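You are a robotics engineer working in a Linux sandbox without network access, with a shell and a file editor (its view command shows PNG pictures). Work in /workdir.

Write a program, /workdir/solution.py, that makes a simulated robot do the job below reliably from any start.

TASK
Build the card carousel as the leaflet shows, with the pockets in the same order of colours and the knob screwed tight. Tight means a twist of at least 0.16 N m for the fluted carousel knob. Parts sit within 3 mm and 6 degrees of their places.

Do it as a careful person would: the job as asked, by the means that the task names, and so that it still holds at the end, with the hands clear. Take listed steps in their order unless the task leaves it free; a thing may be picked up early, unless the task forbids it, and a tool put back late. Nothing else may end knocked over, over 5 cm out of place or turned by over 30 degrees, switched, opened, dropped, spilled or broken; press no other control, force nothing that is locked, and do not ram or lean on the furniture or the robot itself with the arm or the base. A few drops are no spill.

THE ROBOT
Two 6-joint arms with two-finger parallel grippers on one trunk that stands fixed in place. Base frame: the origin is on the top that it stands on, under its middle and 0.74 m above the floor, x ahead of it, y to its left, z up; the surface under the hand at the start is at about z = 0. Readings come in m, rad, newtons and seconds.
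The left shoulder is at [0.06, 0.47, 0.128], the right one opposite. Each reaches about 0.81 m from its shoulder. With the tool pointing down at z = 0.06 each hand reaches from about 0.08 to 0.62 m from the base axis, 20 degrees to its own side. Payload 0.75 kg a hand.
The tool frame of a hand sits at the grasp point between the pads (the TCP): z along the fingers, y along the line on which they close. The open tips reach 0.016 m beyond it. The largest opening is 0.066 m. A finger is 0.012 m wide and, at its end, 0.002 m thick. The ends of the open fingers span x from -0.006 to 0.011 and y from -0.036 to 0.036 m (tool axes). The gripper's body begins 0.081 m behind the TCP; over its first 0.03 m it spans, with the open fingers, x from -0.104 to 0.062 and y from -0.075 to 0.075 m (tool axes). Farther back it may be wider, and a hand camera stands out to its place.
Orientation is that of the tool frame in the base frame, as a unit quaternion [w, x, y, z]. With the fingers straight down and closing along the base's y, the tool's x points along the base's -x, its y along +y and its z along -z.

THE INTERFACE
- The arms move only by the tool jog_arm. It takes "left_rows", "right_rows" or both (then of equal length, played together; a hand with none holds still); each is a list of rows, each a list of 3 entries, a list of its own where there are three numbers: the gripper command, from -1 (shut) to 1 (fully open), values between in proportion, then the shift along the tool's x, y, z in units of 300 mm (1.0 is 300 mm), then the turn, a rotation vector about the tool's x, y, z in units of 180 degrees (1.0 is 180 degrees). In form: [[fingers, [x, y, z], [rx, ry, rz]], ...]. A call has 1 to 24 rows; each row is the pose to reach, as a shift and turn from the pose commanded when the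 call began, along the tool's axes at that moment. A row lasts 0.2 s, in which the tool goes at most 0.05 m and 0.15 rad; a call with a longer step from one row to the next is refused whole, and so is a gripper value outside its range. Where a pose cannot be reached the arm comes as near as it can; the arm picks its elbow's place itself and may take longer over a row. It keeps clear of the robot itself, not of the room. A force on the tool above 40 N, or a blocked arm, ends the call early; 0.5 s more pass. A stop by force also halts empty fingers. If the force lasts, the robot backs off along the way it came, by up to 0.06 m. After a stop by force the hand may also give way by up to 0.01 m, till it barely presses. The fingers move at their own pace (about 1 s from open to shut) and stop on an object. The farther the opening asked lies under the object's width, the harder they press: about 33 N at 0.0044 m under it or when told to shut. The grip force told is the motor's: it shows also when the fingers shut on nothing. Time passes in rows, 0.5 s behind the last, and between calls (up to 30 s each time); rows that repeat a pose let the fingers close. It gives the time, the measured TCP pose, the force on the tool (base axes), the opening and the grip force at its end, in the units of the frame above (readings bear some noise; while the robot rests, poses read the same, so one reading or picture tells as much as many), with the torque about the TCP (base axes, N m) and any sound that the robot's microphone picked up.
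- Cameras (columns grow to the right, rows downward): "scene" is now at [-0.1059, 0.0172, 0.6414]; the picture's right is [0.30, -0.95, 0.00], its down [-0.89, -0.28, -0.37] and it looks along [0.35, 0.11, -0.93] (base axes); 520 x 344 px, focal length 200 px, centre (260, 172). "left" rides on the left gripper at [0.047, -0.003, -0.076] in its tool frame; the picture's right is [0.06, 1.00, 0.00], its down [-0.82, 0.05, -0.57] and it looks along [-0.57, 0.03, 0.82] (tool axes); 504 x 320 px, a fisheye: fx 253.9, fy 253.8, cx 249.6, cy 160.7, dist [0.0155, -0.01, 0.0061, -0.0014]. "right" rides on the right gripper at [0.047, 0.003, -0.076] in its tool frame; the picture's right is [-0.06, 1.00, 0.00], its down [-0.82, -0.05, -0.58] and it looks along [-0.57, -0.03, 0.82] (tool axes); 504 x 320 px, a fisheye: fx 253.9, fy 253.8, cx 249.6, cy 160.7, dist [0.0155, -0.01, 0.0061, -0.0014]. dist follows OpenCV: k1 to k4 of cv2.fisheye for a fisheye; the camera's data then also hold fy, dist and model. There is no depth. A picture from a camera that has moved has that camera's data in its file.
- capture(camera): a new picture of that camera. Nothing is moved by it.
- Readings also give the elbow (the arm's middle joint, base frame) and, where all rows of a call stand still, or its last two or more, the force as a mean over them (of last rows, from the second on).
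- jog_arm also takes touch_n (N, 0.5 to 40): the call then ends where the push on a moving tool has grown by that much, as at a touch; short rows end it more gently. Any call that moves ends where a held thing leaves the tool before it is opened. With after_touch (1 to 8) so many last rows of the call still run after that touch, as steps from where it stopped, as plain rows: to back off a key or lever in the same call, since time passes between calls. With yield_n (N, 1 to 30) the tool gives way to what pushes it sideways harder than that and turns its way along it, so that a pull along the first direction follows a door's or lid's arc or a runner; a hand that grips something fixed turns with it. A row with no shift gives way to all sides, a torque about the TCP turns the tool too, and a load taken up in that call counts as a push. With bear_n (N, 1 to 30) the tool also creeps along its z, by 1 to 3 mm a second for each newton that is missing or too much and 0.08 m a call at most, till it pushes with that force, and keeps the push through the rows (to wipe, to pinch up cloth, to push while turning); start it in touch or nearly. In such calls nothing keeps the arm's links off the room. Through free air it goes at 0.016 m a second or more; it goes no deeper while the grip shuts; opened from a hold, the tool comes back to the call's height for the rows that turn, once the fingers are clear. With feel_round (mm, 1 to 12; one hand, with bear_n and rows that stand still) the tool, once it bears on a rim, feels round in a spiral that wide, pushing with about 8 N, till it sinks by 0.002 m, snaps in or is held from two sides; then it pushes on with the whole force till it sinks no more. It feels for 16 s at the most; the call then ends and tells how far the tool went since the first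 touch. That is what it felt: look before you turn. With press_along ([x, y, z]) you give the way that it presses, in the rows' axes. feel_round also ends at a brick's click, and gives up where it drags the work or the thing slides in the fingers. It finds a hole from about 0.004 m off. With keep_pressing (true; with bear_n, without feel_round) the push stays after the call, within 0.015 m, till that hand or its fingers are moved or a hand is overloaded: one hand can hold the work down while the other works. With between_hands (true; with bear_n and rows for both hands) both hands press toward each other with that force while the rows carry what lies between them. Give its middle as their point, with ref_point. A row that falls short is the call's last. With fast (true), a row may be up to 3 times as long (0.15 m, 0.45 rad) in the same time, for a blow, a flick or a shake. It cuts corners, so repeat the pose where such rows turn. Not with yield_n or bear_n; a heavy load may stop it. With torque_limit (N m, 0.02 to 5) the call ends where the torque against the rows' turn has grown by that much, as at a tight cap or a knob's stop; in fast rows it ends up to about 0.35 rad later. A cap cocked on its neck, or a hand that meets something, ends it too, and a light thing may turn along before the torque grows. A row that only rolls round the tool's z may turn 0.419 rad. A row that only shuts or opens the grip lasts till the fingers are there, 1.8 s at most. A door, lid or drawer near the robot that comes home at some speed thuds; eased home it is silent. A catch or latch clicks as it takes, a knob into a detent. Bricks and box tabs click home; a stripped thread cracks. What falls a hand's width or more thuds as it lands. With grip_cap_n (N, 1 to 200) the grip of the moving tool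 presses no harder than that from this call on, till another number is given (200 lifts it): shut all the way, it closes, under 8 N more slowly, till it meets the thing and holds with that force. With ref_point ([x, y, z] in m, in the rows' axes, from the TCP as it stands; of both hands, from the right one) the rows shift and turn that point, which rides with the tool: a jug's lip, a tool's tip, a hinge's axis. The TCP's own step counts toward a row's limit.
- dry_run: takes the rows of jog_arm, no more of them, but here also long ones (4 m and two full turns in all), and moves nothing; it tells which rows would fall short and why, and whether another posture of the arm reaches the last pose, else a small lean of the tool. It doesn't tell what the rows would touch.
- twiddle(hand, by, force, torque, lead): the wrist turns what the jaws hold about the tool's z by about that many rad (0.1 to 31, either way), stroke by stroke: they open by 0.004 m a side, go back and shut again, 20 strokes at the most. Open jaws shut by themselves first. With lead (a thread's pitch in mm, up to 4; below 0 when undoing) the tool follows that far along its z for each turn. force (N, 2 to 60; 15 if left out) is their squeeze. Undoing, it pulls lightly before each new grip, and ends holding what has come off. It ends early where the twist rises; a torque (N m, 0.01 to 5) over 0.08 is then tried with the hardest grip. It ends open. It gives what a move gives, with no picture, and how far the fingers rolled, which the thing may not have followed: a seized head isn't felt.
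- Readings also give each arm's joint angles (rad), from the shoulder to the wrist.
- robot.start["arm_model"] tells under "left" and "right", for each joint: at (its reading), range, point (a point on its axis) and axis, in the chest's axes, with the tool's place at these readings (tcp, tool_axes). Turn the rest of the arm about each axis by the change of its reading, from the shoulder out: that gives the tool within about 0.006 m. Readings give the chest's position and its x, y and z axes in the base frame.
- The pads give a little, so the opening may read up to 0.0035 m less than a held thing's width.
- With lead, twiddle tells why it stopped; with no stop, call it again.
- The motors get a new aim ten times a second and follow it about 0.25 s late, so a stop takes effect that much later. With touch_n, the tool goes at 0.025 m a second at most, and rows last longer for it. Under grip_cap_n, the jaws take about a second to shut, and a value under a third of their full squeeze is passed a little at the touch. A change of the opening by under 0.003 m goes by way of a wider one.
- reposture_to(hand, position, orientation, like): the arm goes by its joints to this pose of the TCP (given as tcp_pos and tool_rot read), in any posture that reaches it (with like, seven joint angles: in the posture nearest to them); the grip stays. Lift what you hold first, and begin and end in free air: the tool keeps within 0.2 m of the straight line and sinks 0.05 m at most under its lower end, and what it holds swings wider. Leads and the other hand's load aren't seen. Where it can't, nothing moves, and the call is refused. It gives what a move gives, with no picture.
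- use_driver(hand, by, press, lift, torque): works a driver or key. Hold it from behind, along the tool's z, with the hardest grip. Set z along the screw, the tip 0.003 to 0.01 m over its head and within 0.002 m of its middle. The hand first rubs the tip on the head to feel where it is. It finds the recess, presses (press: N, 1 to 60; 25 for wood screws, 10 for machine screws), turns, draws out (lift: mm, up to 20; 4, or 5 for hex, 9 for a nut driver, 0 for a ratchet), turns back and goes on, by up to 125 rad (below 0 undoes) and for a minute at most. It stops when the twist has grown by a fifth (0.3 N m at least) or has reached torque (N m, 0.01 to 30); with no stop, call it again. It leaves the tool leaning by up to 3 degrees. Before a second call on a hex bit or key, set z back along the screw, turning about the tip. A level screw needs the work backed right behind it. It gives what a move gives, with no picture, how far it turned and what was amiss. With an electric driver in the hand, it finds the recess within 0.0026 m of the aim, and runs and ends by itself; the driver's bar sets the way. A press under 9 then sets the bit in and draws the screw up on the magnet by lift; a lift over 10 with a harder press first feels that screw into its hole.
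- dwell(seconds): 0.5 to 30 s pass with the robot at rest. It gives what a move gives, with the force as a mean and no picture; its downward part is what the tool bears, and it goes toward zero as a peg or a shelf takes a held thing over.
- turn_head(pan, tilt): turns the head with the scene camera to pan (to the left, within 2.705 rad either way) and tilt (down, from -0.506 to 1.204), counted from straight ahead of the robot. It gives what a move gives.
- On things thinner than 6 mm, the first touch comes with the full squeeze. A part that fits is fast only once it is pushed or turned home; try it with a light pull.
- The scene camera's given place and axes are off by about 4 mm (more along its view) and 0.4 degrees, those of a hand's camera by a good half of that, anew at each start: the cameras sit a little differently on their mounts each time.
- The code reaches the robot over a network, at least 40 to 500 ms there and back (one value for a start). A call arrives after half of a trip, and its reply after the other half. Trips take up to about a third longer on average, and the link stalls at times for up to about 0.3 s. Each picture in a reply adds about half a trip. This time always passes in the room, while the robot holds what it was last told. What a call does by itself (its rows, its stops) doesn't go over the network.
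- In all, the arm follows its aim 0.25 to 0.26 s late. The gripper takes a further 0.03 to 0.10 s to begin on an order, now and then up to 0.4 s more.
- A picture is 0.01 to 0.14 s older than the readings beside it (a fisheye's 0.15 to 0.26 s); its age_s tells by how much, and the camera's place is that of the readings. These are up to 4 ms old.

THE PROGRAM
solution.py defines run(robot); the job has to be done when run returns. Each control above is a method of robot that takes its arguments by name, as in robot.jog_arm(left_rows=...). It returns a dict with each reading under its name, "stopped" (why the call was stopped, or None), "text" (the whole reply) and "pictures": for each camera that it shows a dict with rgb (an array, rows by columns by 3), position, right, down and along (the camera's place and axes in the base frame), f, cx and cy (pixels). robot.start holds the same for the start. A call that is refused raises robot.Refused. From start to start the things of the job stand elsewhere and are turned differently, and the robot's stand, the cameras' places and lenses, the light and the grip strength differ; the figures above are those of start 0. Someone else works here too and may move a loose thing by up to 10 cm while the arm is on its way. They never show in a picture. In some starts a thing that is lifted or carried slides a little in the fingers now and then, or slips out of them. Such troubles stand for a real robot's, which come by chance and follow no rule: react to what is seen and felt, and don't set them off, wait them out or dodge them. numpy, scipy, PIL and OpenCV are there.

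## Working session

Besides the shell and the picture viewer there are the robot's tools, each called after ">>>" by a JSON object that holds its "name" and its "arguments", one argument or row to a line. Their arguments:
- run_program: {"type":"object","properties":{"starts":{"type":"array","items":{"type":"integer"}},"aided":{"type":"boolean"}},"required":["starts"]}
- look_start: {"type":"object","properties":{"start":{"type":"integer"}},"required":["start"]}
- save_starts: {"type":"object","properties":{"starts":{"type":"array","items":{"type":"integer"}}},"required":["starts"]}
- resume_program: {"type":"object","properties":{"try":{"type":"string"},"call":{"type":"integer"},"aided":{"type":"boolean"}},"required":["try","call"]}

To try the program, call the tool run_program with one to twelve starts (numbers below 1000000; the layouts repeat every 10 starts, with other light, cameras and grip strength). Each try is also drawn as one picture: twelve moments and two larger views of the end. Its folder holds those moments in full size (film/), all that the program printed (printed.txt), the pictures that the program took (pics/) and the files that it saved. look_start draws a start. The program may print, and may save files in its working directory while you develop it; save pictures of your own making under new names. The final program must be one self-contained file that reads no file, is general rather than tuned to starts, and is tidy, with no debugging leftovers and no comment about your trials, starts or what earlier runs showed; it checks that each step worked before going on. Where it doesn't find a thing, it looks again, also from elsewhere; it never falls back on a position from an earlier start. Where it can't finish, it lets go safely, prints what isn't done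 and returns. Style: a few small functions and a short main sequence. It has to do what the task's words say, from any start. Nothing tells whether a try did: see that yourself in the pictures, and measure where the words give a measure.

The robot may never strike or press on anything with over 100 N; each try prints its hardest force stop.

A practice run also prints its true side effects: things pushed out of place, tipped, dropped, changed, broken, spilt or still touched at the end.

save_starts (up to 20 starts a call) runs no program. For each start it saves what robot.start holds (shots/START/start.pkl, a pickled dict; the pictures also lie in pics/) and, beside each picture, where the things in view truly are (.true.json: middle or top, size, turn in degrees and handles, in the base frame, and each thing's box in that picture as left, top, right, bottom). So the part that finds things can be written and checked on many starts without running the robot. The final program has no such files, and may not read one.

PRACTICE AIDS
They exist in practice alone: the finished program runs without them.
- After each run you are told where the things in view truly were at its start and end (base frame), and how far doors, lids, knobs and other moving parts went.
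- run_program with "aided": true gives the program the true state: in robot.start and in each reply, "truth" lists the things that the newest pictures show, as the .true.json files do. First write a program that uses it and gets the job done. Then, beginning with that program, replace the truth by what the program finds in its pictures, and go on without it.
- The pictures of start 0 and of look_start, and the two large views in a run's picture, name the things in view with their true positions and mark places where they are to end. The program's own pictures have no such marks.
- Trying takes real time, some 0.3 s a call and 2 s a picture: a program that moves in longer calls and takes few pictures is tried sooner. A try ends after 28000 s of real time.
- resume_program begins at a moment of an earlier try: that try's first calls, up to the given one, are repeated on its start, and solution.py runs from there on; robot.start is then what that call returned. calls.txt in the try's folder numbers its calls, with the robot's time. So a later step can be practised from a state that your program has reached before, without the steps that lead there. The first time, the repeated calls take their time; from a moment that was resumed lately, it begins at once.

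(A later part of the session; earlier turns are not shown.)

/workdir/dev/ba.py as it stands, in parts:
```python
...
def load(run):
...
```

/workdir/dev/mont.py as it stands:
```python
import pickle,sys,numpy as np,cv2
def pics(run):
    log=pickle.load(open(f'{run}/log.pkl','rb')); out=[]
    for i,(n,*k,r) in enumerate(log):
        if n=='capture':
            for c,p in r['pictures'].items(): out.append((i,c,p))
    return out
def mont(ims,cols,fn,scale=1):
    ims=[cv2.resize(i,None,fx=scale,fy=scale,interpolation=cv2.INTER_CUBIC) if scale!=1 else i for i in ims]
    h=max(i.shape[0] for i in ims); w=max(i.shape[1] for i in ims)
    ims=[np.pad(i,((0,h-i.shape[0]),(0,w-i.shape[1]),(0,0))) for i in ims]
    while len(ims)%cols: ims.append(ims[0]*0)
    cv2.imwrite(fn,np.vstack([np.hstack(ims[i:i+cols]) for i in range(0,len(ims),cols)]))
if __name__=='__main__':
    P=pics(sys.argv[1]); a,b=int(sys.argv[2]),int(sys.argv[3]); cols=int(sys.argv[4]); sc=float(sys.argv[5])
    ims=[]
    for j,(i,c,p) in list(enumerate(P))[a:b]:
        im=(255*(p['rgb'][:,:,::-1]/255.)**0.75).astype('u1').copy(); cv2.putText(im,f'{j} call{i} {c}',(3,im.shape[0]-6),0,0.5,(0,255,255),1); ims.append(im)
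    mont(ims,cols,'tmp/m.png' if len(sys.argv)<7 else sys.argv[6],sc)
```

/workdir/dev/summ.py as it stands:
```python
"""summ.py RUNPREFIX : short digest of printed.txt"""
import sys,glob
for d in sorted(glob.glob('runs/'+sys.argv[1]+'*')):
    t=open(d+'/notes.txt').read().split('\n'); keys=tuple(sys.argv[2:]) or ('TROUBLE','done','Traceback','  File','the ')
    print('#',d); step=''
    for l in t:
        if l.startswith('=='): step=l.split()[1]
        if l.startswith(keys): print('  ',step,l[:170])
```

```bash
cd /workdir; cat src/b_vision.py; cat dev/hooks.py dev/dev_solution.py dev/right.py
```

```text
# ---------------------------------------------------------------- fitting shapes to pictures

class View:
    """A picture, the camera's pose, and the shapes (shape, pose) that may stand in the way."""

    def __init__(self, picture, camera=None):
        self.lens, self.screens = picture, []
        axes = Rotation.from_matrix(np.c_[picture['right'], picture['down'], picture['along']]).as_matrix()
        self.camera = pose(picture['position'], axes) if camera is None else camera
        self.image = cv2.GaussianBlur(picture['rgb'].astype(np.float32), (0, 0), 0.5)
        smooth = cv2.GaussianBlur(self.image, (0, 0), 1.0)
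        self.slopes = [cv2.Sobel(smooth, -1, *d) / 8 for d in ((1, 0), (0, 1))]
        self.size = np.array(self.image.shape[1::-1])

    def project(self, points):
        lens, p = self.lens, carry(inv(self.camera), points)
        if 'dist' in lens:
            r = norm(p[..., :2], axis=-1) + 1e-12
            angle = np.arctan2(r, p[..., 2])
            scale = angle * np.polyval(np.r_[lens['dist'][::-1], 1], angle ** 2) / r
        else:
            scale = 1 / p[..., 2].clip(1e-3)
        return p[..., :2] * scale[..., None] * (lens['f'], lens.get('fy', lens['f'])) + (lens['cx'], lens['cy'])

    def sample(self, pixels, image=None):
        pixels = pixels.astype(np.float32)
        return cv2.remap(self.image if image is None else image, pixels[..., 0], pixels[..., 1],
                         cv2.INTER_CUBIC, borderMode=cv2.BORDER_REPLICATE)

    def shows(self, points, margin=0.8 * MM):
        pixels = self.project(points)
        ok = ((pixels > 3) & (pixels < self.size - 4)).all(1) & (norm(pixels - self.size / 2, axis=1) < 270)
        for shape, T in self.screens:
            ok[ok] = ~shape.hides(carry(inv(T), self.camera[:3, 3]), carry(inv(T), points[ok]), margin)
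        return ok

    def outline(self, shape, T):
        """The visible edge points of a shape: places, pixels, normals in the picture, weights."""
        i = shape.seen_from(carry(inv(T), self.camera[:3, 3]))
        i = i[self.shows(carry(T, shape.points[i]))]
        return self.edge_marks(carry(T, shape.points[i]), shape.along[i] @ T[:3, :3].T * shape.step[i, None])

    def edge_marks(self, points, steps):
        pixels = self.project(points)
        along = (self.project(points + steps / 10) - pixels) * 10
        return points, pixels, unit(along)[:, ::-1] * (1, -1), (norm(along, axis=1) / 3).clip(max=1)

    def edge_offsets(self, pixels, normals, spread):
        """How far along each normal the likeliest edge lies (px), and how strong it is."""
        s = np.arange(-int(2.5 * spread) - 2, int(2.5 * spread) + 2.1, 0.5)
        line = pixels[:, None] + s[:, None] * normals[:, None]
        profile = np.mean([self.sample(line + k * normals[:, None, ::-1] * (1, -1)) for k in (-1, 0, 1)], axis=0)
        slope = norm(profile[:, 2:] - profile[:, :-2], axis=-1)
        before, here, after, s = slope[:, :-2], slope[:, 1:-1], slope[:, 2:], s[2:-2]
        merit = ((here > before) & (here >= after)) * np.sqrt(here) * np.exp(-0.5 * (s / spread) ** 2)
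        best = np.arange(len(pixels)), merit.argmax(1)
        fine = 0.25 * (before - after)[best] / (before - 2 * here + after)[best].clip(max=-1e-6)
        return s[best[1]] + fine.clip(-0.5, 0.5), here[best] * (merit[best] > 0)


def refine(view, marks, T, doubt, spreads=(3, 2, 2, 1.5, 1.2, 1.2, 1.2), prior=None):
    """Moves pose T till the edge marks(T) lie on the picture's edges.

    The doubt is the covariance (3 shifts, 3 turns, in its own axes) of the prior, which is T if none is given.
    Returns the pose, the share of the edges that were found in their places, and the doubt that is left.
    """
    prior, stiffness = T if prior is None else prior, inv(doubt)
    for spread in spreads:
        points, pixels, normals, weight = marks(T)
        if weight.sum() < 5:
            return T, 0.0, doubt
        offset, strength = view.edge_offsets(pixels, normals, spread)
        share = np.average((abs(offset) < 0.9) * (strength / 10).clip(max=1) ** 2, weights=weight)
        weight = weight * (strength / 20).clip(max=1) ** 2 / (1 + (2 * offset / spread) ** 2) ** 2
        shift = np.stack([((view.project(points + 1e-6 * axis) - pixels) * normals).sum(1) * 1e6
                          for axis in T[:3, :3].T], axis=1)
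        J = np.c_[shift, np.cross(carry(inv(T), points), shift)]
        left = inv(J.T * weight @ J + stiffness)
        step = left @ (J.T @ (weight * offset) + stiffness @ twist(inv(T) @ prior))
        T = T @ pose(step[:3], step[3:])
    return T, share, left


def guesses(view, shape, poses, reach, count):
    """Slides each pose's outline over the picture by up to reach px; returns the best poses."""
    stride = 1 if reach < 12 else 2
    shifts = np.mgrid[-reach:reach + 1:stride, -reach:reach + 1:stride].reshape(2, -1).T
    found = []
    for T in poses:
        points, pixels, normals, weight = view.outline(shape, T)
        if weight.sum() < 6:
            continue
        i = np.arange(0, len(points), len(points) // 250 + 1)
        u, v = (pixels[i].round().astype(int) + shifts[:, None]).clip(0, view.size - 1).transpose(2, 0, 1)
        slope = norm(view.slopes[0][v, u] * normals[i, :1] + view.slopes[1][v, u] * normals[i, 1:], axis=-1)
        score = np.sqrt(slope.clip(max=25)) @ weight[i] / weight[i].sum()
        middle = points.mean(0)
        per_metre = (view.project(middle + MM * np.eye(3)[:2]) - view.project(middle)).T / MM
        for _ in range(count):
            k = score.argmax()
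            found.append((score[k], flat(*np.linalg.solve(per_metre, shifts[k])) @ T))
            score[norm(shifts - shifts[k], axis=1) < 4] = 0
    return [T for _, T in sorted(found, key=lambda f: -f[0])[:count]]


def slack(level, height, tilt, yaw):
    """The doubt in a pose, from its scatter in mm and degrees."""
    return np.diag(np.square([level * MM, level * MM, height * MM, tilt * DEG, tilt * DEG, yaw * DEG]))


def spun(shape, T, span, step):
    """A pose turned about its axis by up to span degrees either way."""
    span = min(span, round(shape.symmetry / DEG / 2))
    return [T @ flat(0, 0, 0, yaw * DEG) for yaw in range(-(span // step) * step, span + 1, step)]


def fit(view, shape, starts, doubt, reach, count=3):
    """The pose at which the shape matches the picture best, up to reach px from one of the starts."""
    tries = [refine(view, lambda T: view.outline(shape, T), S, doubt) for S in guesses(view, shape, starts, reach, count)]
    return max(tries, key=lambda f: f[1], default=(starts[0], 0.0, doubt))


def lean_to_post(view, T, doubt):
    """Leans the fitted foot till its post's top lies where the picture shows it, if it does."""
    leans = [np.cross((0, 0, 1), (inv(T) @ P)[:3, 3]) / POST_TOP for P in guesses(view, POST, [T], 11, 4)]
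    tries = [refine(view, lambda P: view.outline(POST, P), T @ pose(turn=lean), doubt, (1.5, 1.2, 1.2, 1.2), T)
             for lean in leans]
    oddness = lambda P: twist(inv(T) @ P) @ inv(doubt) @ twist(inv(T) @ P)
    found, share, left = max(tries, key=lambda f: f[1] - 0.02 * oddness(f[0]), default=(T, 0.0, doubt))
    note('post', round(share, 2), np.round([f[1] for f in tries], 2) * 100, rotvec(inv(T) @ found) / DEG, round(oddness(found), 1))
    return (found, left) if share > 0.4 else (T, doubt)


def find_mount(picture, side, gap):
    """Where the hand's camera truly sits in the tool frame, from the outline of the open fingers."""
    view, part = View(picture, CAMERA_MOUNT[side]), np.linspace(0.06, 0.94, 16)[:, None, None]
    start, end = FINGER_OUTLINE.transpose(1, 0, 2) + (0, gap / 2, 0)
    points = (start + part * (end - start)).reshape(-1, 3)
    steps = np.tile((end - start) / 16, (16, 1))
    points, steps = (carry(inv(view.camera), np.r_[a, a * (1, -1, 1)]) for a in (points, steps))
    steps -= inv(view.camera)[:3, 3]
    nominal = view.camera
    marks = lambda T: view.edge_marks(carry(T, points), steps @ T[:3, :3].T)
    T, share, _ = refine(view, marks, nominal, slack(3, 3, 0.1, 0.1), spreads=[10] * 3 + [5] * 3 + [2] * 3 + [1.2] * 3)
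    return nominal @ inv(T) @ nominal


# ---------------------------------------------------------------- finding the parts on the table

TABLE_GRID = np.stack(np.meshgrid(np.arange(-0.16, 0.52, 0.004), np.arange(-0.52, 0.52, 0.004), indexing='ij'), -1)
LOOKS = {'foot': (0.066, 0.010), 'ring': (0.016, 0.008), 'hub': (0.05, 0.02), 'knob': (0.016, 0.02),
         **dict.fromkeys(COLOURS, (0.03, 0.025))}  # radius and height of the patch that a part shows
HUES = {'red': 0, 'yellow': 48, 'green': 135, 'blue': 225}
TABLE_COLOUR = np.array([165, 150, 122])
ON_TABLE = slack(20, 0.1, 0.01, 10)


def table_spots(height):
    return np.c_[TABLE_GRID.reshape(-1, 2), np.full(TABLE_GRID.size // 2, height)]


def likeness(view, name):
    """0 to 1 for each pixel: has it the part's colour, judged against that of the table?"""
    spots = table_spots(0)[::11]
    spots = spots[(abs(spots[:, :2] - (0.15, 0)) < (0.2, 0.4)).all(1) & view.shows(spots)]
    ratio = view.image / (np.median(view.sample(view.project(spots)[None])[0], axis=0) if len(spots) else TABLE_COLOUR)
    level = ratio.mean(-1)
    hue, saturation, value = cv2.split(cv2.cvtColor((ratio * TABLE_COLOUR).astype(np.float32), cv2.COLOR_RGB2HSV))
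    cool = (ratio[..., 2] - ratio[..., 0]) / level.clip(0.2)
    if name in HUES:
        vivid = (saturation - (0.2 if name in ('green', 'blue') else 0.45)) * 6
        score = np.minimum(vivid, 3 - abs(wrap(hue - HUES[name], 360)) / 10) * (value > 15)
    elif name in ('ring', 'leaflet'):
        score = np.minimum((ratio[..., 2] - 1.15) * 5, (level - 1.05) * 8)
    else:
        score = np.minimum(np.maximum((0.7 - level) * 5, (cool - 0.08) * 7), (0.55 - saturation) * 8 + (level < 0.2) * 8)
        score = np.minimum(score, (1.1 - level) * 8)
    return score.clip(0, 1).astype(np.float32)


def find_leaflet(view):
    """The leaflet leans ahead of the robot or behind it: the bright sheet with the right outline."""
    bright = cv2.morphologyEx(likeness(view, 'leaflet'), cv2.MORPH_CLOSE, np.ones((15, 15)))
    u, v = np.meshgrid(np.arange(-0.225, 0.23, 0.01), np.arange(-0.045, 0.7, 0.03))
    sheet = np.stack([u, 0.133 * v - 0.096, 0.265 * v], -1).reshape(-1, 3)
    inside = ((abs(u) < 0.21) & (v > 0)).ravel()
    tries = [flat(ahead * x, y, 0, (yaw - ahead * 90) * DEG) for ahead in (1, -1) for x in np.arange(0.15, 0.65, 0.015)
             for y in np.arange(-0.25, 0.25, 0.02) for yaw in range(-20, 21, 5)]

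    def contrast(T):
        pixels = view.project(carry(T, sheet))
        seen = ((pixels > 0) & (pixels < view.size)).all(1)
        values = view.sample(pixels[None], bright)[0] * seen
        return values[inside].mean() - values[~inside].mean()

    return fit(view, LEAFLET, spun(LEAFLET, max(tries, key=contrast), 4, 2), ON_TABLE, 8)[0]


def colour_match(view, like, shape, T):
    """How much more of the part's colour lies inside its outline than round it."""
    eye, middle = view.camera[:3, 3], carry(T, shape.points.mean(0))
    across = np.mgrid[-1:1:41j, -1:1:41j].reshape(2, -1).T @ view.camera[:3, :2].T
    spots = middle + 1.6 * abs(shape.points).max() * across
    inside = shape.hides(carry(inv(T), eye), carry(inv(T), 2 * spots - eye))
    around = (cv2.dilate(inside.reshape(41, 41).astype(np.uint8), np.ones((5, 5))).ravel() > 0) & ~inside
    values = view.sample(view.project(spots)[None], like)[0] * view.shows(spots)
    return values[inside].mean() - values[around].mean()


def patches(view, like, radius, height):
    """The middles of the patches of that size and height that have the colour, best first."""
    spots = table_spots(height)
    patch = view.sample(view.project(spots).reshape(TABLE_GRID.shape), like)
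    tinted = np.flatnonzero(patch > 0.05)
    patch.flat[tinted] *= view.shows(spots[tinted], 8 * MM)
    blur = lambda r: cv2.GaussianBlur(patch, (0, 0), r / 0.004)
    response = blur(0.6 * radius) - blur(1.3 * radius)
    peaks = np.flatnonzero((response == cv2.dilate(response, np.ones((9, 9)))) & (response > 0.06))
    return spots[sorted(peaks, key=lambda k: -response.flat[k])[:6]]


def find_part(view, name, shapes, doubt):
    """Looks for a loose part: patches of its colour, checked against its shapes. Gives shape and place, or None."""
    like, best, merit = likeness(view, name), None, 0.3
    for spot in patches(view, like, *LOOKS[name]):
        reach = int(0.024 * view.lens['f'] / norm(spot - view.camera[:3, 3]))
        for shape in shapes:
            starts = spun(shape, flat(*spot[:2]), 180, 10 if reach < 12 else 5)
            tries = [fit(view, shape, starts[i:i + 10], doubt, reach, 4) for i in range(0, len(starts), 10)]
            T, share, _ = max(tries, key=lambda f: f[1])
            score = share * colour_match(view, like, shape, T)
            note('  part', name, getattr(shape, 'angle', 0), T[:3, 3] * 1000, round(share, 2), round(score, 2))
            if score > merit:
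                best, merit = (shape, upright(T)), score
        if merit > 0.5:
            break
    return best
"""dev wrapper: logs calls, state snapshots, records fits with overlays"""
import sys,pickle,traceback,time,copy,numpy as np,cv2
from devlib import Logged
BENCH=[]
def snap():
    if not BENCH: return None
    b=BENCH[-1]
    import core
    return copy.deepcopy(dict(fallen={n:core.FALLEN.index(s) for n,s in getattr(b,'shapes',{}).items() if s in core.FALLEN},bench={k:v for k,v in vars(b).items() if k not in('robot','arms','body','shapes')},
        arms=[{k:v for k,v in vars(a).items() if k not in('robot','reply','limits')} for a in getattr(b,'arms',[])]))
def restore(core,robot,run,call):
    """state just before call+1 was sent"""
    S=pickle.load(open(run+'/states.pkl','rb'))[call+1]; L=pickle.load(open(run+'/log.pkl','rb'))
    robot.start={**L[0][2],**robot.start}
    b=core.Bench(robot); vars(b).update(S['bench'])
    for a,s in zip(b.arms,S['arms']): vars(a).update({k:v for k,v in s.items() if k!='limits'})
    for n,i in S.get('fallen',{}).items(): b.shapes[n]=core.FALLEN[i]
    return b
def wrap_run(core,robot,entry=None,out='.'):
    np.set_printoptions(precision=1,suppress=True,linewidth=200)
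    states=[None]
    robot=Logged(robot,lambda:states.append(snap())); fits=[]; fit0=core.fit; init0=core.Bench.__init__
    def init(self,r): BENCH.append(self); init0(self,r)
    def fit(view,shape,T,doubt,*a,**k):
        out=fit0(view,shape,T,doubt,*a,**k)
        if 'dist' in view.lens:
            idx=[i for i,(n,kk,r) in enumerate(robot.log) if n=='capture' and any(p is view.lens for p in r['pictures'].values())]
            nm=lambda s:([n for n,v in vars(core).items() if v is s and n.isupper()]+['F%d'%s.angle if hasattr(s,'angle') else 'ALL'])[0]
            fits.append(dict(call=idx[-1] if idx else 0,shape=nm(shape),prior=T[len(T)//2],doubt=doubt,args=(a,k),T=out[0],share=out[1],camera=view.camera,
                 screens=[(nm(s),P) for s,P in view.screens],pixels=view.outline(shape,out[0])[1]))
        return out
    core.fit=fit; core.Bench.__init__=init
    import io; buf=io.StringIO(); core.note=lambda *a: print(*a,file=buf); core.print=lambda *a:(print(*a),print(*a,file=buf))  # redirect
    try: (entry or core.run)(robot)
    except Exception: print(traceback.format_exc()[-1500:])
    finally:
        core.fit=fit0; core.Bench.__init__=init0
        open(out+'/notes.txt','w').write(buf.getvalue())
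        if out=='.': robot.save(); pickle.dump(fits,open('fits.pkl','wb'))
        pickle.dump(states+[snap()],open(out+'/states.pkl','wb'))
class Replay:
    def __init__(s,run,upto=10**9):
        s.L=pickle.load(open(run+'/log.pkl','rb'))[:upto+1]; s.start=s.L[0][2]; s.i=0; s.Refused=KeyError
    def __getattr__(s,n):
        def f(**k):
            s.i+=1; assert s.L[s.i][0]==n,(s.i,n); return s.L[s.i][2]
        return f
import sys; sys.path[:0]=['/workdir/dev','/workdir']
import core,hooks
def run(robot): hooks.wrap_run(core,robot)
import sys; sys.path[:0]=['/workdir/dev','/workdir']
import core,hooks
CASES={574:('030_start55',229,('knob',)),540:('030_start56',240,('green','yellow','knob')),59:('030_start47',28,('knob',)),323:('030_start50',165,('ring',))}
def entry(robot):
    RUN,CALL,NAMES=CASES[min(CASES,key=lambda k:abs(k-robot.start['t']))]
    b=hooks.restore(core,robot,'/workdir/runs/'+RUN,CALL)
    for a in b.arms: a.holds=None; a.read(robot.start)
    b.survey(); b.plot=b.places['foot'][:2,3]
    for name in NAMES:
        for attempt in range(3):
            try:
                core.recover(b); core.take_stock(b,name,True)
                for _ in range(6):
                    core.print('--',name,getattr(b.shapes[name],'angle',0),len(robot.log),b.places[name][:2,3]*1e3,round(core.yaw_of(b.places[name])/core.DEG))
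                    if b.shapes[name] not in core.FALLEN: break
                    core.shift(b,name)
                break
            except core.Trouble as t: core.print('TROUBLE',len(robot.log),t)
    b.survey()
def run(robot): hooks.wrap_run(core,robot,entry)
```

```bash
cd /workdir; ls runs | tail -14; python dev/summ.py 042_start43 | head -80; grep -n "part ring" runs/042_start43/notes.txt | head -30
```

```text
040_start55
041_start0
042_start35
042_start41
042_start42
042_start43
042_start44
042_start45
042_start48
042_start49
042_start52
042_start53
042_start54
042_start57
# runs/042_start43
   ring TROUBLE 40 the ring is not where it was
   ring TROUBLE 101 the right arm fell short: out of reach
   ring TROUBLE 269 no grasp suits the ring
   ring TROUBLE 330 the right arm fell short: out of reach
   ring TROUBLE 360 the right arm fell short: out of reach
   ring TROUBLE 394 the right arm fell short: out of reach
   ring TROUBLE 429 the right arm fell short: out of reach
   ring TROUBLE 472 the right arm fell short: out of reach
7:  part ring 0 [ 201.7 -340.3   -0. ] 0.82 0.52
20:  part ring 0 [ 201.7 -340.3   -0. ] 0.83 0.53
33:  part ring 0 [-96.1 334.7   0. ] 0.44 0.08
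34:  part ring 0 [ 155.7 -390.    -0. ] 0.89 0.56
36:  part ring 0 [ -88.5 -387.4    0.3] 0.44 0.11
37:  part ring 90 [-107.1 -421.9    0. ] 0.67 -0.09
38:  part ring 0 [ 166.9 -394.3    2.5] 0.85 0.53
39:  part ring 90 [ 164.4 -391.7   -2.2] 0.68 0.55
49:  part ring 0 [-95.9 336.5  -0. ] 0.47 0.08
50:  part ring 0 [ 155.7 -390.    -0. ] 0.88 0.55
52:  part ring 0 [ -93.9 -388.9   -0.3] 0.35 0.09
53:  part ring 90 [ -91.1 -421.5   -0.1] 0.61 -0.13
54:  part ring 0 [ 167.  -392.8    2.7] 0.86 0.54
55:  part ring 90 [ 156.6 -409.8    0.1] 0.73 -0.1
63:  part ring 0 [-96.  334.5   0. ] 0.53 0.09
64:  part ring 0 [ 155.7 -390.    -0. ] 0.88 0.55
66:  part ring 0 [ -93.9 -389.7    0.1] 0.48 0.12
67:  part ring 90 [ -89.9 -421.3   -0.3] 0.64 -0.13
68:  part ring 0 [ 167.1 -392.5    2.6] 0.84 0.54
69:  part ring 90 [ 164.6 -390.    -2. ] 0.72 0.56
79:  part ring 0 [-101.2  333.7   -0. ] 0.53 0.13
80:  part ring 0 [ 155.7 -390.    -0. ] 0.88 0.55
82:  part ring 0 [ -90.9 -389.6   -0.2] 0.43 0.14
83:  part ring 90 [ -89.1 -424.3    0.1] 0.67 -0.13
84:  part ring 0 [ 166.5 -393.5    2.6] 0.83 0.53
85:  part ring 90 [ 164.2 -391.2   -2.5] 0.71 0.57
93:  part ring 0 [-97.6 330.6   0. ] 0.41 0.08
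94:  part ring 0 [ 155.7 -390.    -0. ] 0.88 0.55
96:  part ring 0 [ -85.5 -389.6   -0.1] 0.4 0.1
97:  part ring 90 [ -88.6 -423.7    0. ] 0.74 -0.15
```

```bash
cd /workdir; cat dev/calls.py dev/show.py dev/summ.py; python dev/calls.py 042_start43 1 104 | cut -c1-220 | tail -75
```

```text
"""calls.py RUN a b side"""
import pickle,numpy as np,sys
L=pickle.load(open(sys.argv[1]+'/log.pkl','rb')); a,b=int(sys.argv[2]),int(sys.argv[3]); want=sys.argv[4:] or ['knob','foot']
for i,(n,k,r) in list(enumerate(L))[a:b]:
    if n=='capture':
        tr=r.get('truth',[]); tr=tr if isinstance(tr,list) else tr['things']
        print(i,'cap',k['camera'],[(t['name'].split()[0][:3]+t['name'][-4:],t['centre'],t['yaw'],t['tilt']) for t in tr if any(w in t['name'] for w in want)])
    elif n not in ('start','dry_run'):
        s='left' if 'left_rows' in k or k.get('hand')=='left' else 'right'
        print(i,n[:3],s[0],len(k.get(s+'_rows',[])),r['t'],'roll',r[s+'_joint angles'][-1],r[s+'_tcp_pos'],'gap',r[s+'_finger_gap'],r[s+'_gripper_force'],'F',r[s+'_wrist_force'],'T',r[s+'_torque'][2],[l[:90] for l in r['text'].split('\n') if not l.startswith(('left_','right_','right j','left j','chest','head','t:'))] or '')
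"""show.py RUN a b cols scale [crop x0,y0,x1,y1] : pictures a..b (index among pictures) with fit overlays"""
import sys,pickle,numpy as np,cv2; sys.path.insert(0,'/workdir/dev')
from mont import mont,pics
run=sys.argv[1]; P=pics(run); F=pickle.load(open(run+'/fits.pkl','rb'))
sel=[max(j for j,p in enumerate(P) if p[0]<=int(x)) for x in sys.argv[2][1:].split(',')] if sys.argv[2][0]=='c' else [int(x) for x in sys.argv[2].split(',')] if ',' in sys.argv[2] else range(*map(int,sys.argv[2].split(':')))
cols=int(sys.argv[3]); s=float(sys.argv[4]); crop=[int(x) for x in sys.argv[5].split(',')] if len(sys.argv)>5 else None
ims=[]
for j in sel:
    if j>=len(P): break
    i,c,p=P[j]; im=cv2.resize((255*(p['rgb'][:,:,::-1]/255.)**.75).astype('u1'),None,fx=s,fy=s,interpolation=cv2.INTER_CUBIC); txt=f'{j} c{i}'
    FF=[f for f in F if f['call']==i]
    for k,f in enumerate([max((f for f in FF if f['shape']==n),key=lambda f:f['share']) for n in dict.fromkeys(f['shape'] for f in FF)]):
        if len(sys.argv)<=6:
            for q in f['pixels']: cv2.circle(im,tuple(((q+.5)*s-.5).round().astype(int).tolist()),0,[(0,255,0),(255,0,255),(0,255,255)][k%3],-1)
        txt+=f" {f['shape'][:4]} {f['share']:.2f}"
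    if crop and c!='scene': im=np.ascontiguousarray(im[int(crop[1]*s):int(crop[3]*s),int(crop[0]*s):int(crop[2]*s)])
    elif crop: im=cv2.resize(im,(int((crop[2]-crop[0])*s),int((crop[3]-crop[1])*s)))
    cv2.putText(im,txt,(3,im.shape[0]-6),0,0.45,(0,255,255),1); ims.append(im)
mont(ims,cols,'/workdir/tmp/m.png'); print(len(P),'pictures')
"""summ.py RUNPREFIX : short digest of printed.txt"""
import sys,glob
for d in sorted(glob.glob('runs/'+sys.argv[1]+'*')):
    t=open(d+'/notes.txt').read().split('\n'); keys=tuple(sys.argv[2:]) or ('TROUBLE','done','Traceback','  File','the ')
    print('#',d); step=''
    for l in t:
        if l.startswith('=='): step=l.split()[1]
        if l.startswith(keys): print('  ',step,l[:170])Traceback (most recent call last):
  File "/workdir/dev/calls.py", line 3, in <module>
    L=pickle.load(open(sys.argv[1]+'/log.pkl','rb')); a,b=int(sys.argv[2]),int(sys.argv[3]); want=sys.argv[4:] or ['knob','foot']
                  ~~~~^^^^^^^^^^^^^^^^^^^^^^^^^^^^^
FileNotFoundError: [Errno 2] No such file or directory: '042_start43/log.pkl'
```

```bash
cd /workdir; python dev/calls.py runs/042_start43 30 104 ring | cut -c1-260; ls runs/042_start43; tail -20 runs/042_start43/printed.txt
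```

```text
30 jog r 3 69.1 roll 0.002 [0.2996, -0.4701, 0.3275] gap 0.0499 0.1 F [0.1, 0.3, -1.9] T -0.04 
31 jog r 24 75.0 roll 0.009 [0.1503, -0.119, 0.2101] gap 0.0499 0.0 F [-3.8, -10.5, -6.8] T -0.02 
32 jog r 13 78.5 roll 0.003 [0.1872, 0.0172, 0.1786] gap 0.0499 0.0 F [1.2, 6.5, 4.4] T -0.01 
33 cap right []
34 jog r 5 81.0 roll -0.014 [0.1977, 0.0113, 0.1467] gap 0.0499 0.2 F [-4.1, -13.6, -6.2] T 0.0 
35 cap right []
36 jog r 3 83.2 roll -0.014 [0.1973, 0.0113, 0.1474] gap 0.0499 0.0 F [-2.3, -10.6, -5.2] T 0.02 
37 jog r 24 88.8 roll -0.038 [0.2029, -0.263, 0.2079] gap 0.0499 0.1 F [6.7, 8.8, 2.0] T -0.02 
38 jog r 14 92.5 roll -0.059 [0.181, -0.3543, 0.074] gap 0.0499 0.1 F [3.1, 0.0, 2.7] T 0.01 
39 cap right []
40 jog r 23 98.6 roll 0.003 [0.3109, -0.4647, 0.2607] gap 0.0499 0.0 F [-1.1, 0.3, -3.1] T 0.0 
41 cap scene []
43 jog r 3 107.3 roll 0.003 [0.3109, -0.4647, 0.2607] gap 0.066 0.0 F [2.2, 0.2, 0.2] T 0.01 
44 jog r 24 112.9 roll 1.107 [0.2421, -0.2994, 0.2382] gap 0.066 0.1 F [4.9, 1.9, 6.3] T 0.02 
45 jog r 24 118.6 roll 2.311 [0.0656, -0.2214, 0.2154] gap 0.066 0.0 F [0.7, -0.3, 4.4] T 0.05 
46 jog r 9 121.3 roll 2.318 [0.0593, -0.3099, 0.1793] gap 0.066 0.0 F [-0.3, 1.2, 0.2] T -0.01 
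47 cap right []
60 jog r 3 131.2 roll 2.318 [0.0594, -0.3094, 0.1798] gap 0.0204 0.1 F [0.1, -0.6, -2.0] T -0.04 
61 jog r 24 136.9 roll 0.667 [0.0889, -0.2901, 0.2093] gap 0.0204 0.0 F [-3.1, -6.7, -4.6] T -0.02 
62 jog r 24 142.6 roll -0.539 [0.0962, -0.336, 0.1152] gap 0.0204 0.1 F [-2.3, -2.0, 0.8] T -0.01 
63 cap right []
64 jog r 6 146.9 roll -0.501 [0.1034, -0.3156, 0.076] gap 0.0204 0.1 F [-0.9, 4.0, -2.3] T 0.01 
65 cap right []
66 jog r 5 149.6 roll -0.497 [0.1023, -0.3168, 0.0454] gap 0.0204 0.0 F [-0.6, 2.3, 1.2] T 0.04 
67 cap right []
68 jog r 4 151.9 roll -0.503 [0.1029, -0.3158, 0.0424] gap 0.0204 0.0 F [-2.4, -1.5, -0.4] T -0.01 
69 jog r 4 153.5 roll -0.503 [0.1028, -0.3149, 0.042] gap 0.0204 0.2 F [-2.8, -4.8, 2.2] T 0.0 
70 jog r 3 155.6 roll -0.499 [0.1029, -0.3145, 0.042] gap 0.0012 33.1 F [-2.3, -3.2, 3.2] T 0.05 
71 jog r 5 157.6 roll -0.496 [0.1076, -0.2995, 0.0698] gap 0.0012 33.3 F [-0.4, 3.4, -3.2] T 0.0 
73 jog r 23 163.6 roll -0.012 [0.1219, -0.2807, 0.0712] gap 0.0012 33.3 F [0.3, -0.6, -3.1] T 0.0 
74 jog r 5 165.5 roll -0.007 [0.1222, -0.2814, 0.0455] gap 0.0012 33.0 F [0.0, -1.5, -0.9] T -0.02 
75 jog r 4 167.1 roll -0.016 [0.1224, -0.2806, 0.042] gap 0.0012 32.7 F [-2.1, -0.9, 5.9] T 0.0 
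76 jog r 3 168.9 roll -0.021 [0.1226, -0.2806, 0.042] gap 0.0143 0.1 F [-2.7, -1.3, 3.2] T 0.02 
77 jog r 5 170.7 roll -0.016 [0.1219, -0.28, 0.0722] gap 0.0143 0.1 F [2.5, 5.4, 0.3] T 0.01 
78 jog r 24 176.4 roll 0.01 [0.3104, -0.4452, 0.2533] gap 0.0143 0.0 F [-4.6, 0.6, -7.5] T 0.03 
79 jog r 6 178.6 roll 0.012 [0.3112, -0.465, 0.2561] gap 0.0143 0.0 F [2.8, 1.0, -1.0] T -0.02 
80 cap scene []
82 jog r 3 186.9 roll 0.01 [0.3107, -0.4656, 0.257] gap 0.0655 0.1 F [2.9, -0.1, 0.1] T 0.0 
83 jog r 24 192.6 roll 1.105 [0.2437, -0.3024, 0.2387] gap 0.0655 0.1 F [3.1, 1.5, 5.6] T 0.07 
84 jog r 24 198.3 roll 2.321 [0.0671, -0.2231, 0.2169] gap 0.0655 0.0 F [1.1, 0.1, 5.7] T 0.04 
85 jog r 9 200.9 roll 2.328 [0.061, -0.3101, 0.1789] gap 0.0655 0.0 F [-0.5, 1.6, 1.0] T -0.01 
86 cap right []
96 jog r 3 208.8 roll 2.328 [0.0611, -0.3098, 0.1791] gap 0.0496 0.0 F [-0.9, 3.8, 0.2] T 0.01 
97 jog r 24 214.4 roll 1.286 [0.1733, -0.2411, 0.2101] gap 0.0496 0.0 F [2.6, 5.9, 3.5] T -0.02 
98 jog r 24 220.1 roll 0.072 [0.2361, -0.343, 0.2128] gap 0.0496 0.0 F [-7.9, -5.7, -5.8] T 0.05 
99 jog r 12 222.7 roll 0.056 [0.1591, -0.3896, 0.1017] gap 0.0496 0.2 F [0.0, 0.7, 6.3] T 0.05 ['right hand out of reach, approached as far as the arm can: row 9 (row 9: the arm would mee']
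100 rep r 0 223.8 roll 0.056 [0.1592, -0.3897, 0.1013] gap 0.0496 0.1 F [-0.5, 0.9, -3.3] T -0.05 
101 jog r 24 229.4 roll 0.005 [0.3116, -0.4669, 0.2599] gap 0.0496 0.0 F [3.4, -0.5, -1.6] T 0.01 
102 cap scene []
calls.txt
film
film.png
fits.pkl
log.pkl
notes.txt
pics
printed.txt
solution.py
states.pkl
TROUBLE 40 the ring is not where it was
TROUBLE 101 the right arm fell short: out of reach
TROUBLE 269 no grasp suits the ring
TROUBLE 330 the right arm fell short: out of reach
TROUBLE 360 the right arm fell short: out of reach
TROUBLE 394 the right arm fell short: out of reach
TROUBLE 429 the right arm fell short: out of reach
TROUBLE 472 the right arm fell short: out of reach
Not done: ring, hub, green, blue, yellow, red, knob.
```

```bash
cd /workdir; python - <<'P'
import pickle,numpy as np
L=pickle.load(open('runs/042_start43/log.pkl','rb'))
for i,(n,k,r) in enumerate(L):
    if n in('dry_run','jog_arm') and (i in range(42,101) or 'out of reach' in r['text']):
        t=[l[:330] for l in r['text'].split('\n') if not l.startswith(('left_','right_','right j','left j','chest','head','t:'))]
        if t: print(i,n,t, r.get('right_tcp_pos'))
P
python dev/show.py runs/042_start43 c41,47,86,102 2 1.5
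```

```text
42 dry_run ['every row is in reach'] None
48 dry_run ['right hand would fall short: row 5, 6, 7, 8, 9, 10, 11 (row 5: joint 6 at its end (1 is at the shoulder); short by 0.004 m and 2.286 rad; no clear posture reaches the last pose from here)'] None
49 dry_run ["right hand would fall short: row 4, 5, 6, 7, 8 (row 4: the arm would meet the robot's body; short by 0.061 m and 0.0 rad; no clear posture reaches the last pose from here)"] None
50 dry_run ["right hand would fall short: row 7, 8, 9, 10, 11 (row 7: the arm would meet the robot's body; short by 0.039 m and 0.0 rad; no clear posture reaches the last pose from here)"] None
51 dry_run ['right hand would fall short: row 5, 6, 7, 8, 9, 10, 11 (row 5: joint 6 at its end (1 is at the shoulder); short by 0.003 m and 2.199 rad; no clear posture reaches the last pose from here)'] None
52 dry_run ["right hand would fall short: row 4, 5, 6, 7, 8 (row 4: the arm would meet the robot's body; short by 0.051 m and 0.0 rad; no clear posture reaches the last pose from here)"] None
53 dry_run ['right hand would fall short: row 6, 7, 8, 9, 10, 11, 12, 13 (row 6: joint 6 at its end (1 is at the shoulder); short by 0.014 m and 2.723 rad; no clear posture reaches the last pose from here)'] None
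54 dry_run ['right hand would fall short: row 7, 8, 9, 10, 11, 12, 13, 14, 15 (row 7: joint 6 at its end (1 is at the shoulder); short by 0.005 m and 2.042 rad; no clear posture reaches the last pose from here)'] None
55 dry_run ["right hand would fall short: row 5, 6, 7, 8, 9 (row 5: the arm would meet the robot's body; short by 0.065 m and 0.017 rad; no clear posture reaches the last pose from here)"] None
56 dry_run ['right hand would fall short: row 7, 8, 9, 10, 11, 12, 13 (row 7: joint 6 at its end (1 is at the shoulder); short by 0.019 m and 2.496 rad; no clear posture reaches the last pose from here)'] None
57 dry_run ["right hand would fall short: row 5, 6, 7, 8, 9 (row 5: the arm would meet the robot's body; short by 0.068 m and 0.017 rad; no clear posture reaches the last pose from here)"] None
58 dry_run ["right hand would fall short: row 11 (row 11: the arm would meet the robot's body; short by 0.007 m and 0.0 rad; no clear posture reaches the last pose from here; it does with the tool turned by [-0.14, -0.209, 0.017] rad about the base axes)"] None
59 dry_run ['every row is in reach'] None
72 dry_run ['every row is in reach'] None
81 dry_run ['every row is in reach'] None
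87 dry_run ["right hand would fall short: row 7, 8, 9, 10, 11 (row 7: the arm would meet the robot's body; short by 0.061 m and 0.0 rad; no clear posture reaches the last pose from here)"] None
88 dry_run ["right hand would fall short: row 8, 9, 10, 11, 12 (row 8: the arm would meet the robot's body; short by 0.025 m and 0.0 rad; no clear posture reaches the last pose from here; it does with the tool turned by [-0.227, 0.471, 0.017] rad about the base axes)"] None
89 dry_run ["right hand would fall short: row 8, 9, 10, 11, 12 (row 8: the arm would meet the robot's body; short by 0.018 m and 0.0 rad; no clear posture reaches the last pose from here; it does with the tool turned by [-0.524, 0.035, 0.017] rad about the base axes)"] None
90 dry_run ["right hand would fall short: row 8, 9, 10, 11, 12 (row 8: the arm would meet the robot's body; short by 0.045 m and 0.0 rad; no clear posture reaches the last pose from here)"] None
91 dry_run ["right hand would fall short: row 9, 10, 11, 12, 13 (row 9: the arm would meet the robot's body; short by 0.032 m and 0.0 rad; no clear posture reaches the last pose from here)"] None
92 dry_run ["right hand would fall short: row 7, 8, 9, 10, 11 (row 7: the arm would meet the robot's body; short by 0.072 m and 0.0 rad; no clear posture reaches the last pose from here)"] None
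93 dry_run ["right hand would fall short: row 9, 10, 11, 12, 13 (row 9: the arm would meet the robot's body; short by 0.052 m and 0.0 rad; no clear posture reaches the last pose from here)"] None
94 dry_run ["right hand would fall short: row 11 (row 11: the arm would meet the robot's body; short by 0.006 m and 0.0 rad; another posture of the arm reaches the last pose)"] None
95 dry_run ['every row is in reach'] None
99 jog_arm ["right hand out of reach, approached as far as the arm can: row 9 (row 9: the arm would meet the robot's body; short by 0.017 m and 0.0 rad)"] [0.1591, -0.3896, 0.1017]
328 jog_arm ["right hand out of reach, approached as far as the arm can: row 7 (row 7: the arm would meet the robot's body; short by 0.015 m and 0.0 rad)"] [0.1593, -0.3874, 0.1005]
358 jog_arm ["right hand out of reach, approached as far as the arm can: row 1 (row 1: the arm would meet the robot's body; short by 0.017 m and 0.0 rad)"] [0.1614, -0.3937, 0.1001]
392 jog_arm ["right hand out of reach, approached as far as the arm can: row 7 (row 7: the arm would meet the robot's body; short by 0.016 m and 0.0 rad)"] [0.159, -0.3867, 0.1006]
427 jog_arm ["right hand out of reach, approached as far as the arm can: row 1 (row 1: the arm would meet the robot's body; short by 0.019 m and 0.0 rad)"] [0.1597, -0.3924, 0.0997]
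470 jog_arm ["right hand out of reach, approached as far as the arm can: row 7 (row 7: the arm would meet the robot's body; short by 0.017 m and 0.0 rad)"] [0.1596, -0.3871, 0.1008]
57 pictures
```

View /workdir/tmp/m.png

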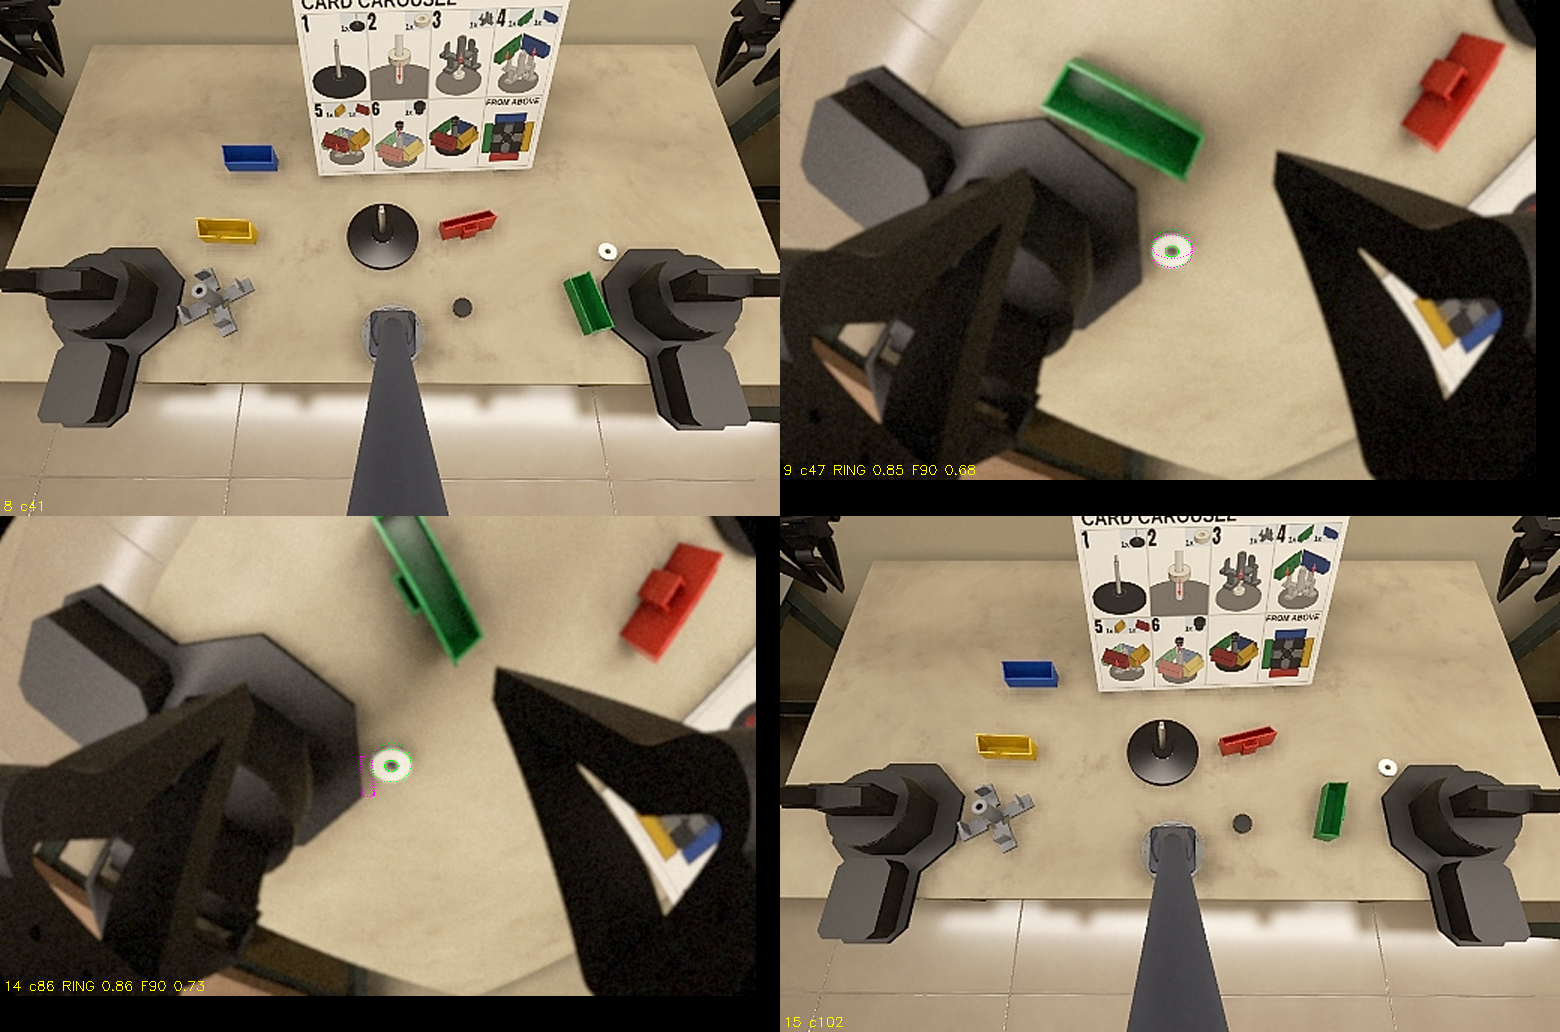

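```bash
cd /workdir; cat tmp/t_close.py; for r in 033_start55 034_start56 035_start47 036_start50 038_start50 039_start55 040_start55; do ls -d runs/$r 2>/dev/null; done; ls runs | sed -n '/033/,/041/p' | tr '\n' ' '; grep -h "part ring" runs/03[6-9]_start50/notes.txt | awk '$NF>0.15' | head -60
```

```text
import sys,pickle,time; sys.path[:0]=['.','dev']
import core
from core import *
np.set_printoptions(precision=0,suppress=True,linewidth=200)
core.note=lambda *a:a[-1]>.25 and print(*a)
d=sys.argv[1]; L=pickle.load(open(d+'/log.pkl','rb')); F=pickle.load(open(d+'/fits.pkl','rb'))
for x in sys.argv[2:]:
    c,name=x.split(':'); f=[f for f in F if f['call']==int(c)][0]
    v=View([p for n,p in L[int(c)][2]['pictures'].items()][0],f['camera']); v.screens=[(getattr(core,n),P) for n,P in f['screens'] if n in('FINGER','MAST','ARM_BASE','LEAFLET')+('FOOT',)*(name!='foot')]
    t=time.time(); r=find_part(v,name,stances(name),slack(20,5,3,10)); print(x,'->',r and (getattr(r[0],'angle',0),r[1][:2,3]*1e3),'%.1fs'%(time.time()-t))
runs/033_start55
runs/040_start55
033_start55 034_start55 035_start56 036_start47 037_start50 038_start55 039_start50 040_start55 041_start0   part ring 90 [ -81.  -251.8   -0. ] 0.89 0.29
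  part ring 90 [ -95.7 -168.8   -0. ] 0.69 0.16
  part ring 90 [ -81.1 -259.1   -0. ] 0.93 0.38
  part ring 90 [ -96.6 -172.3    0. ] 0.63 0.23
  part ring 0 [ -86.6 -398.5   -1.8] 0.33 0.18
  part ring 90 [ -79.1 -394.1   -0.5] 0.4 0.21
  part ring 90 [ -91.  -226.1    0.1] 0.5 0.23
  part ring 90 [ 158.8 -201.     0.3] 0.84 0.42
  part ring 90 [ 157.8 -206.4    0.6] 0.91 0.49
  part ring 90 [-93.5 -93.2  -0. ] 0.63 0.16
  part ring 90 [ -81.  -252.6   -0. ] 0.92 0.3
  part ring 90 [ 160.  -208.3    0. ] 0.93 0.34
  part ring 90 [ -95.8 -167.8   -0. ] 0.7 0.16
  part ring 90 [ 159.9 -206.5    0.8] 0.98 0.55
  part ring 90 [ -81.  -259.2    0. ] 0.93 0.35
  part ring 90 [ -96.4 -171.2   -0. ] 0.71 0.24
  part ring 0 [ -84.3 -398.7   -2.1] 0.31 0.16
  part ring 90 [ -76.5 -388.5    0.7] 0.33 0.21
  part ring 90 [ -90.7 -221.5   -0.1] 0.44 0.2
  part ring 90 [ 153.2 -211.3   -0.1] 0.85 0.37
  part ring 90 [ 158.5 -207.     0.7] 0.93 0.51
  part ring 90 [370.6  55.5   0.1] 0.65 0.2
  part ring 90 [ -80.7 -260.4   -0. ] 0.93 0.34
  part ring 90 [ -81.1 -259.2   -0. ] 0.93 0.38
  part ring 90 [ -96.6 -172.4   -0. ] 0.64 0.23
  part ring 90 [ -80.9 -258.7    0. ] 0.84 0.32
  part ring 90 [ 160.  -208.4   -0. ] 0.91 0.36
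  part ring 90 [ 159.6 -207.4    0.9] 0.98 0.58
  part ring 90 [ -81.3 -261.4    0. ] 0.78 0.32
  part ring 90 [ 160.  -208.4   -0. ] 0.93 0.4
  part ring 90 [ 153.1 -202.8   -0.1] 0.99 0.75
  part ring 0 [ 161.  -217.7   -0. ] 0.87 0.57
  part ring 0 [ 153.1 -212.5    2.4] 0.94 0.63
  part ring 90 [ 153.2 -217.4   -0.8] 0.67 0.56
  part ring 0 [ 161.  -217.7   -0. ] 0.85 0.56
```

```bash
cd /workdir; grep -h -B3 -A3 "TROUBLE" runs/042_start35/notes.txt runs/042_start49/notes.txt | cut -c1-200; python dev/calls.py runs/042_start35 105 116 foot | cut -c1-200;  python dev/calls.py runs/042_start49 52 63 foot | cut -c1-200; python dev/summ.py 042
```

```text
  lag 1.5
  lag 4.3
  lag 7.2
TROUBLE 113 the foot is not where it was
carousel 6 0.85
  part red 0 [  96.3 -263.7   -0. ] 0.85 0.81
  part yellow 0 [230.6 371.   -0. ] 0.9 0.83
--
  part knob 0 [ -13.6 -178.    -0. ] 0.92 0.82
foot [176.4  14.5] [176.4  14.5] [6.2 6.2] {'blue': 15}
== ring 55
TROUBLE 60 the foot is not where it was
  part foot 0 [124.6 -61.8  -0. ] 0.91 0.87
  part red 0 [ 252.1 -255.9   -0. ] 0.75 0.7
  part yellow 0 [288. 292.  -0.] 0.84 0.75
105 jog l 5 223.0 roll -0.374 [0.2125, 0.0008, 0.1209] gap 0.0217 26.0 F [4.3, -13.8, 2.5] T -0.01 
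106 jog l 5 224.9 roll -0.374 [0.2126, 0.0007, 0.1091] gap 0.0217 26.4 F [1.3, -4.3, -1.7] T -0.01 
107 jog l 5 226.9 roll -0.374 [0.2125, 0.0006, 0.0981] gap 0.0217 26.1 F [-3.1, 9.4, -5.6] T -0.02 
108 jog l 4 228.7 roll -0.374 [0.2126, -0.0, 0.0979] gap 0.0217 26.1 F [-1.2, 3.1, -0.6] T -0.01 
109 jog l 4 230.4 roll -0.374 [0.2126, -0.0004, 0.0978] gap 0.0217 26.2 F [1.4, -4.7, 7.5] T 0.02 
110 jog l 3 232.2 roll -0.374 [0.2131, -0.0019, 0.0975] gap 0.0357 0.1 F [2.0, -4.8, 2.8] T 0.01 
111 jog l 5 234.2 roll -0.374 [0.213, -0.0014, 0.1303] gap 0.0357 0.0 F [-4.0, 13.0, -6.1] T -0.04 
112 cap left []
113 jog l 24 241.2 roll -0.25 [0.239, 0.286, 0.2281] gap 0.0357 0.1 F [-2.6, 1.6, -8.2] T -0.07 
114 jog l 18 245.8 roll -0.003 [0.318, 0.4773, 0.2594] gap 0.0357 0.1 F [1.0, 0.7, -0.8] T -0.06 
115 cap scene []
52 jog r 24 131.6 roll 0.016 [0.2046, -0.2541, 0.2258] gap 0.0222 0.0 F [0.5, 1.2, -6.8] T -0.03 
53 jog r 17 135.9 roll -0.009 [0.3222, -0.4621, 0.2584] gap 0.0222 0.1 F [0.8, 1.0, -2.9] T -0.08 
54 cap scene []
56 jog r 3 144.7 roll -0.009 [0.3222, -0.4625, 0.2593] gap 0.0503 0.0 F [-1.4, 0.3, -4.8] T -0.04 
57 jog r 24 150.5 roll 0.024 [0.1312, -0.1297, 0.2114] gap 0.0503 0.0 F [-2.3, -9.5, -6.0] T 0.0 
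58 jog r 14 154.2 roll 0.024 [0.1673, 0.0198, 0.1814] gap 0.0503 0.0 F [0.0, 2.4, 3.1] T 0.01 
59 cap right []
60 jog r 24 160.7 roll 0.009 [0.25, -0.295, 0.2334] gap 0.0503 0.0 F [1.1, 1.0, -7.4] T -0.02 
61 jog r 14 164.4 roll 0.0 [0.3199, -0.4611, 0.2586] gap 0.0503 0.1 F [2.9, -1.5, 0.2] T -0.01 
62 cap scene []
# runs/042_start35
   hub TROUBLE 113 the foot is not where it was
# runs/042_start41
   red TROUBLE 273 the left arm fell short: stopped in row 5 (left hand): the held thing left the tool; the commanded pose is now the measured one
# runs/042_start42
   hub TROUBLE 170 the left arm fell short: stopped in row 8 (left hand): the held thing left the tool; the commanded pose is now the measured one
# runs/042_start43
   ring TROUBLE 40 the ring is not where it was
   ring TROUBLE 101 the right arm fell short: out of reach
   ring TROUBLE 269 no grasp suits the ring
   ring TROUBLE 330 the right arm fell short: out of reach
   ring TROUBLE 360 the right arm fell short: out of reach
   ring TROUBLE 394 the right arm fell short: out of reach
   ring TROUBLE 429 the right arm fell short: out of reach
   ring TROUBLE 472 the right arm fell short: out of reach
# runs/042_start44
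# runs/042_start45
# runs/042_start48
# runs/042_start49
   ring TROUBLE 60 the foot is not where it was
# runs/042_start52
# runs/042_start53
   green TROUBLE 156 the green is not where it was
# runs/042_start54
# runs/042_start57
   hub TROUBLE 73 the hub is not where it was
```

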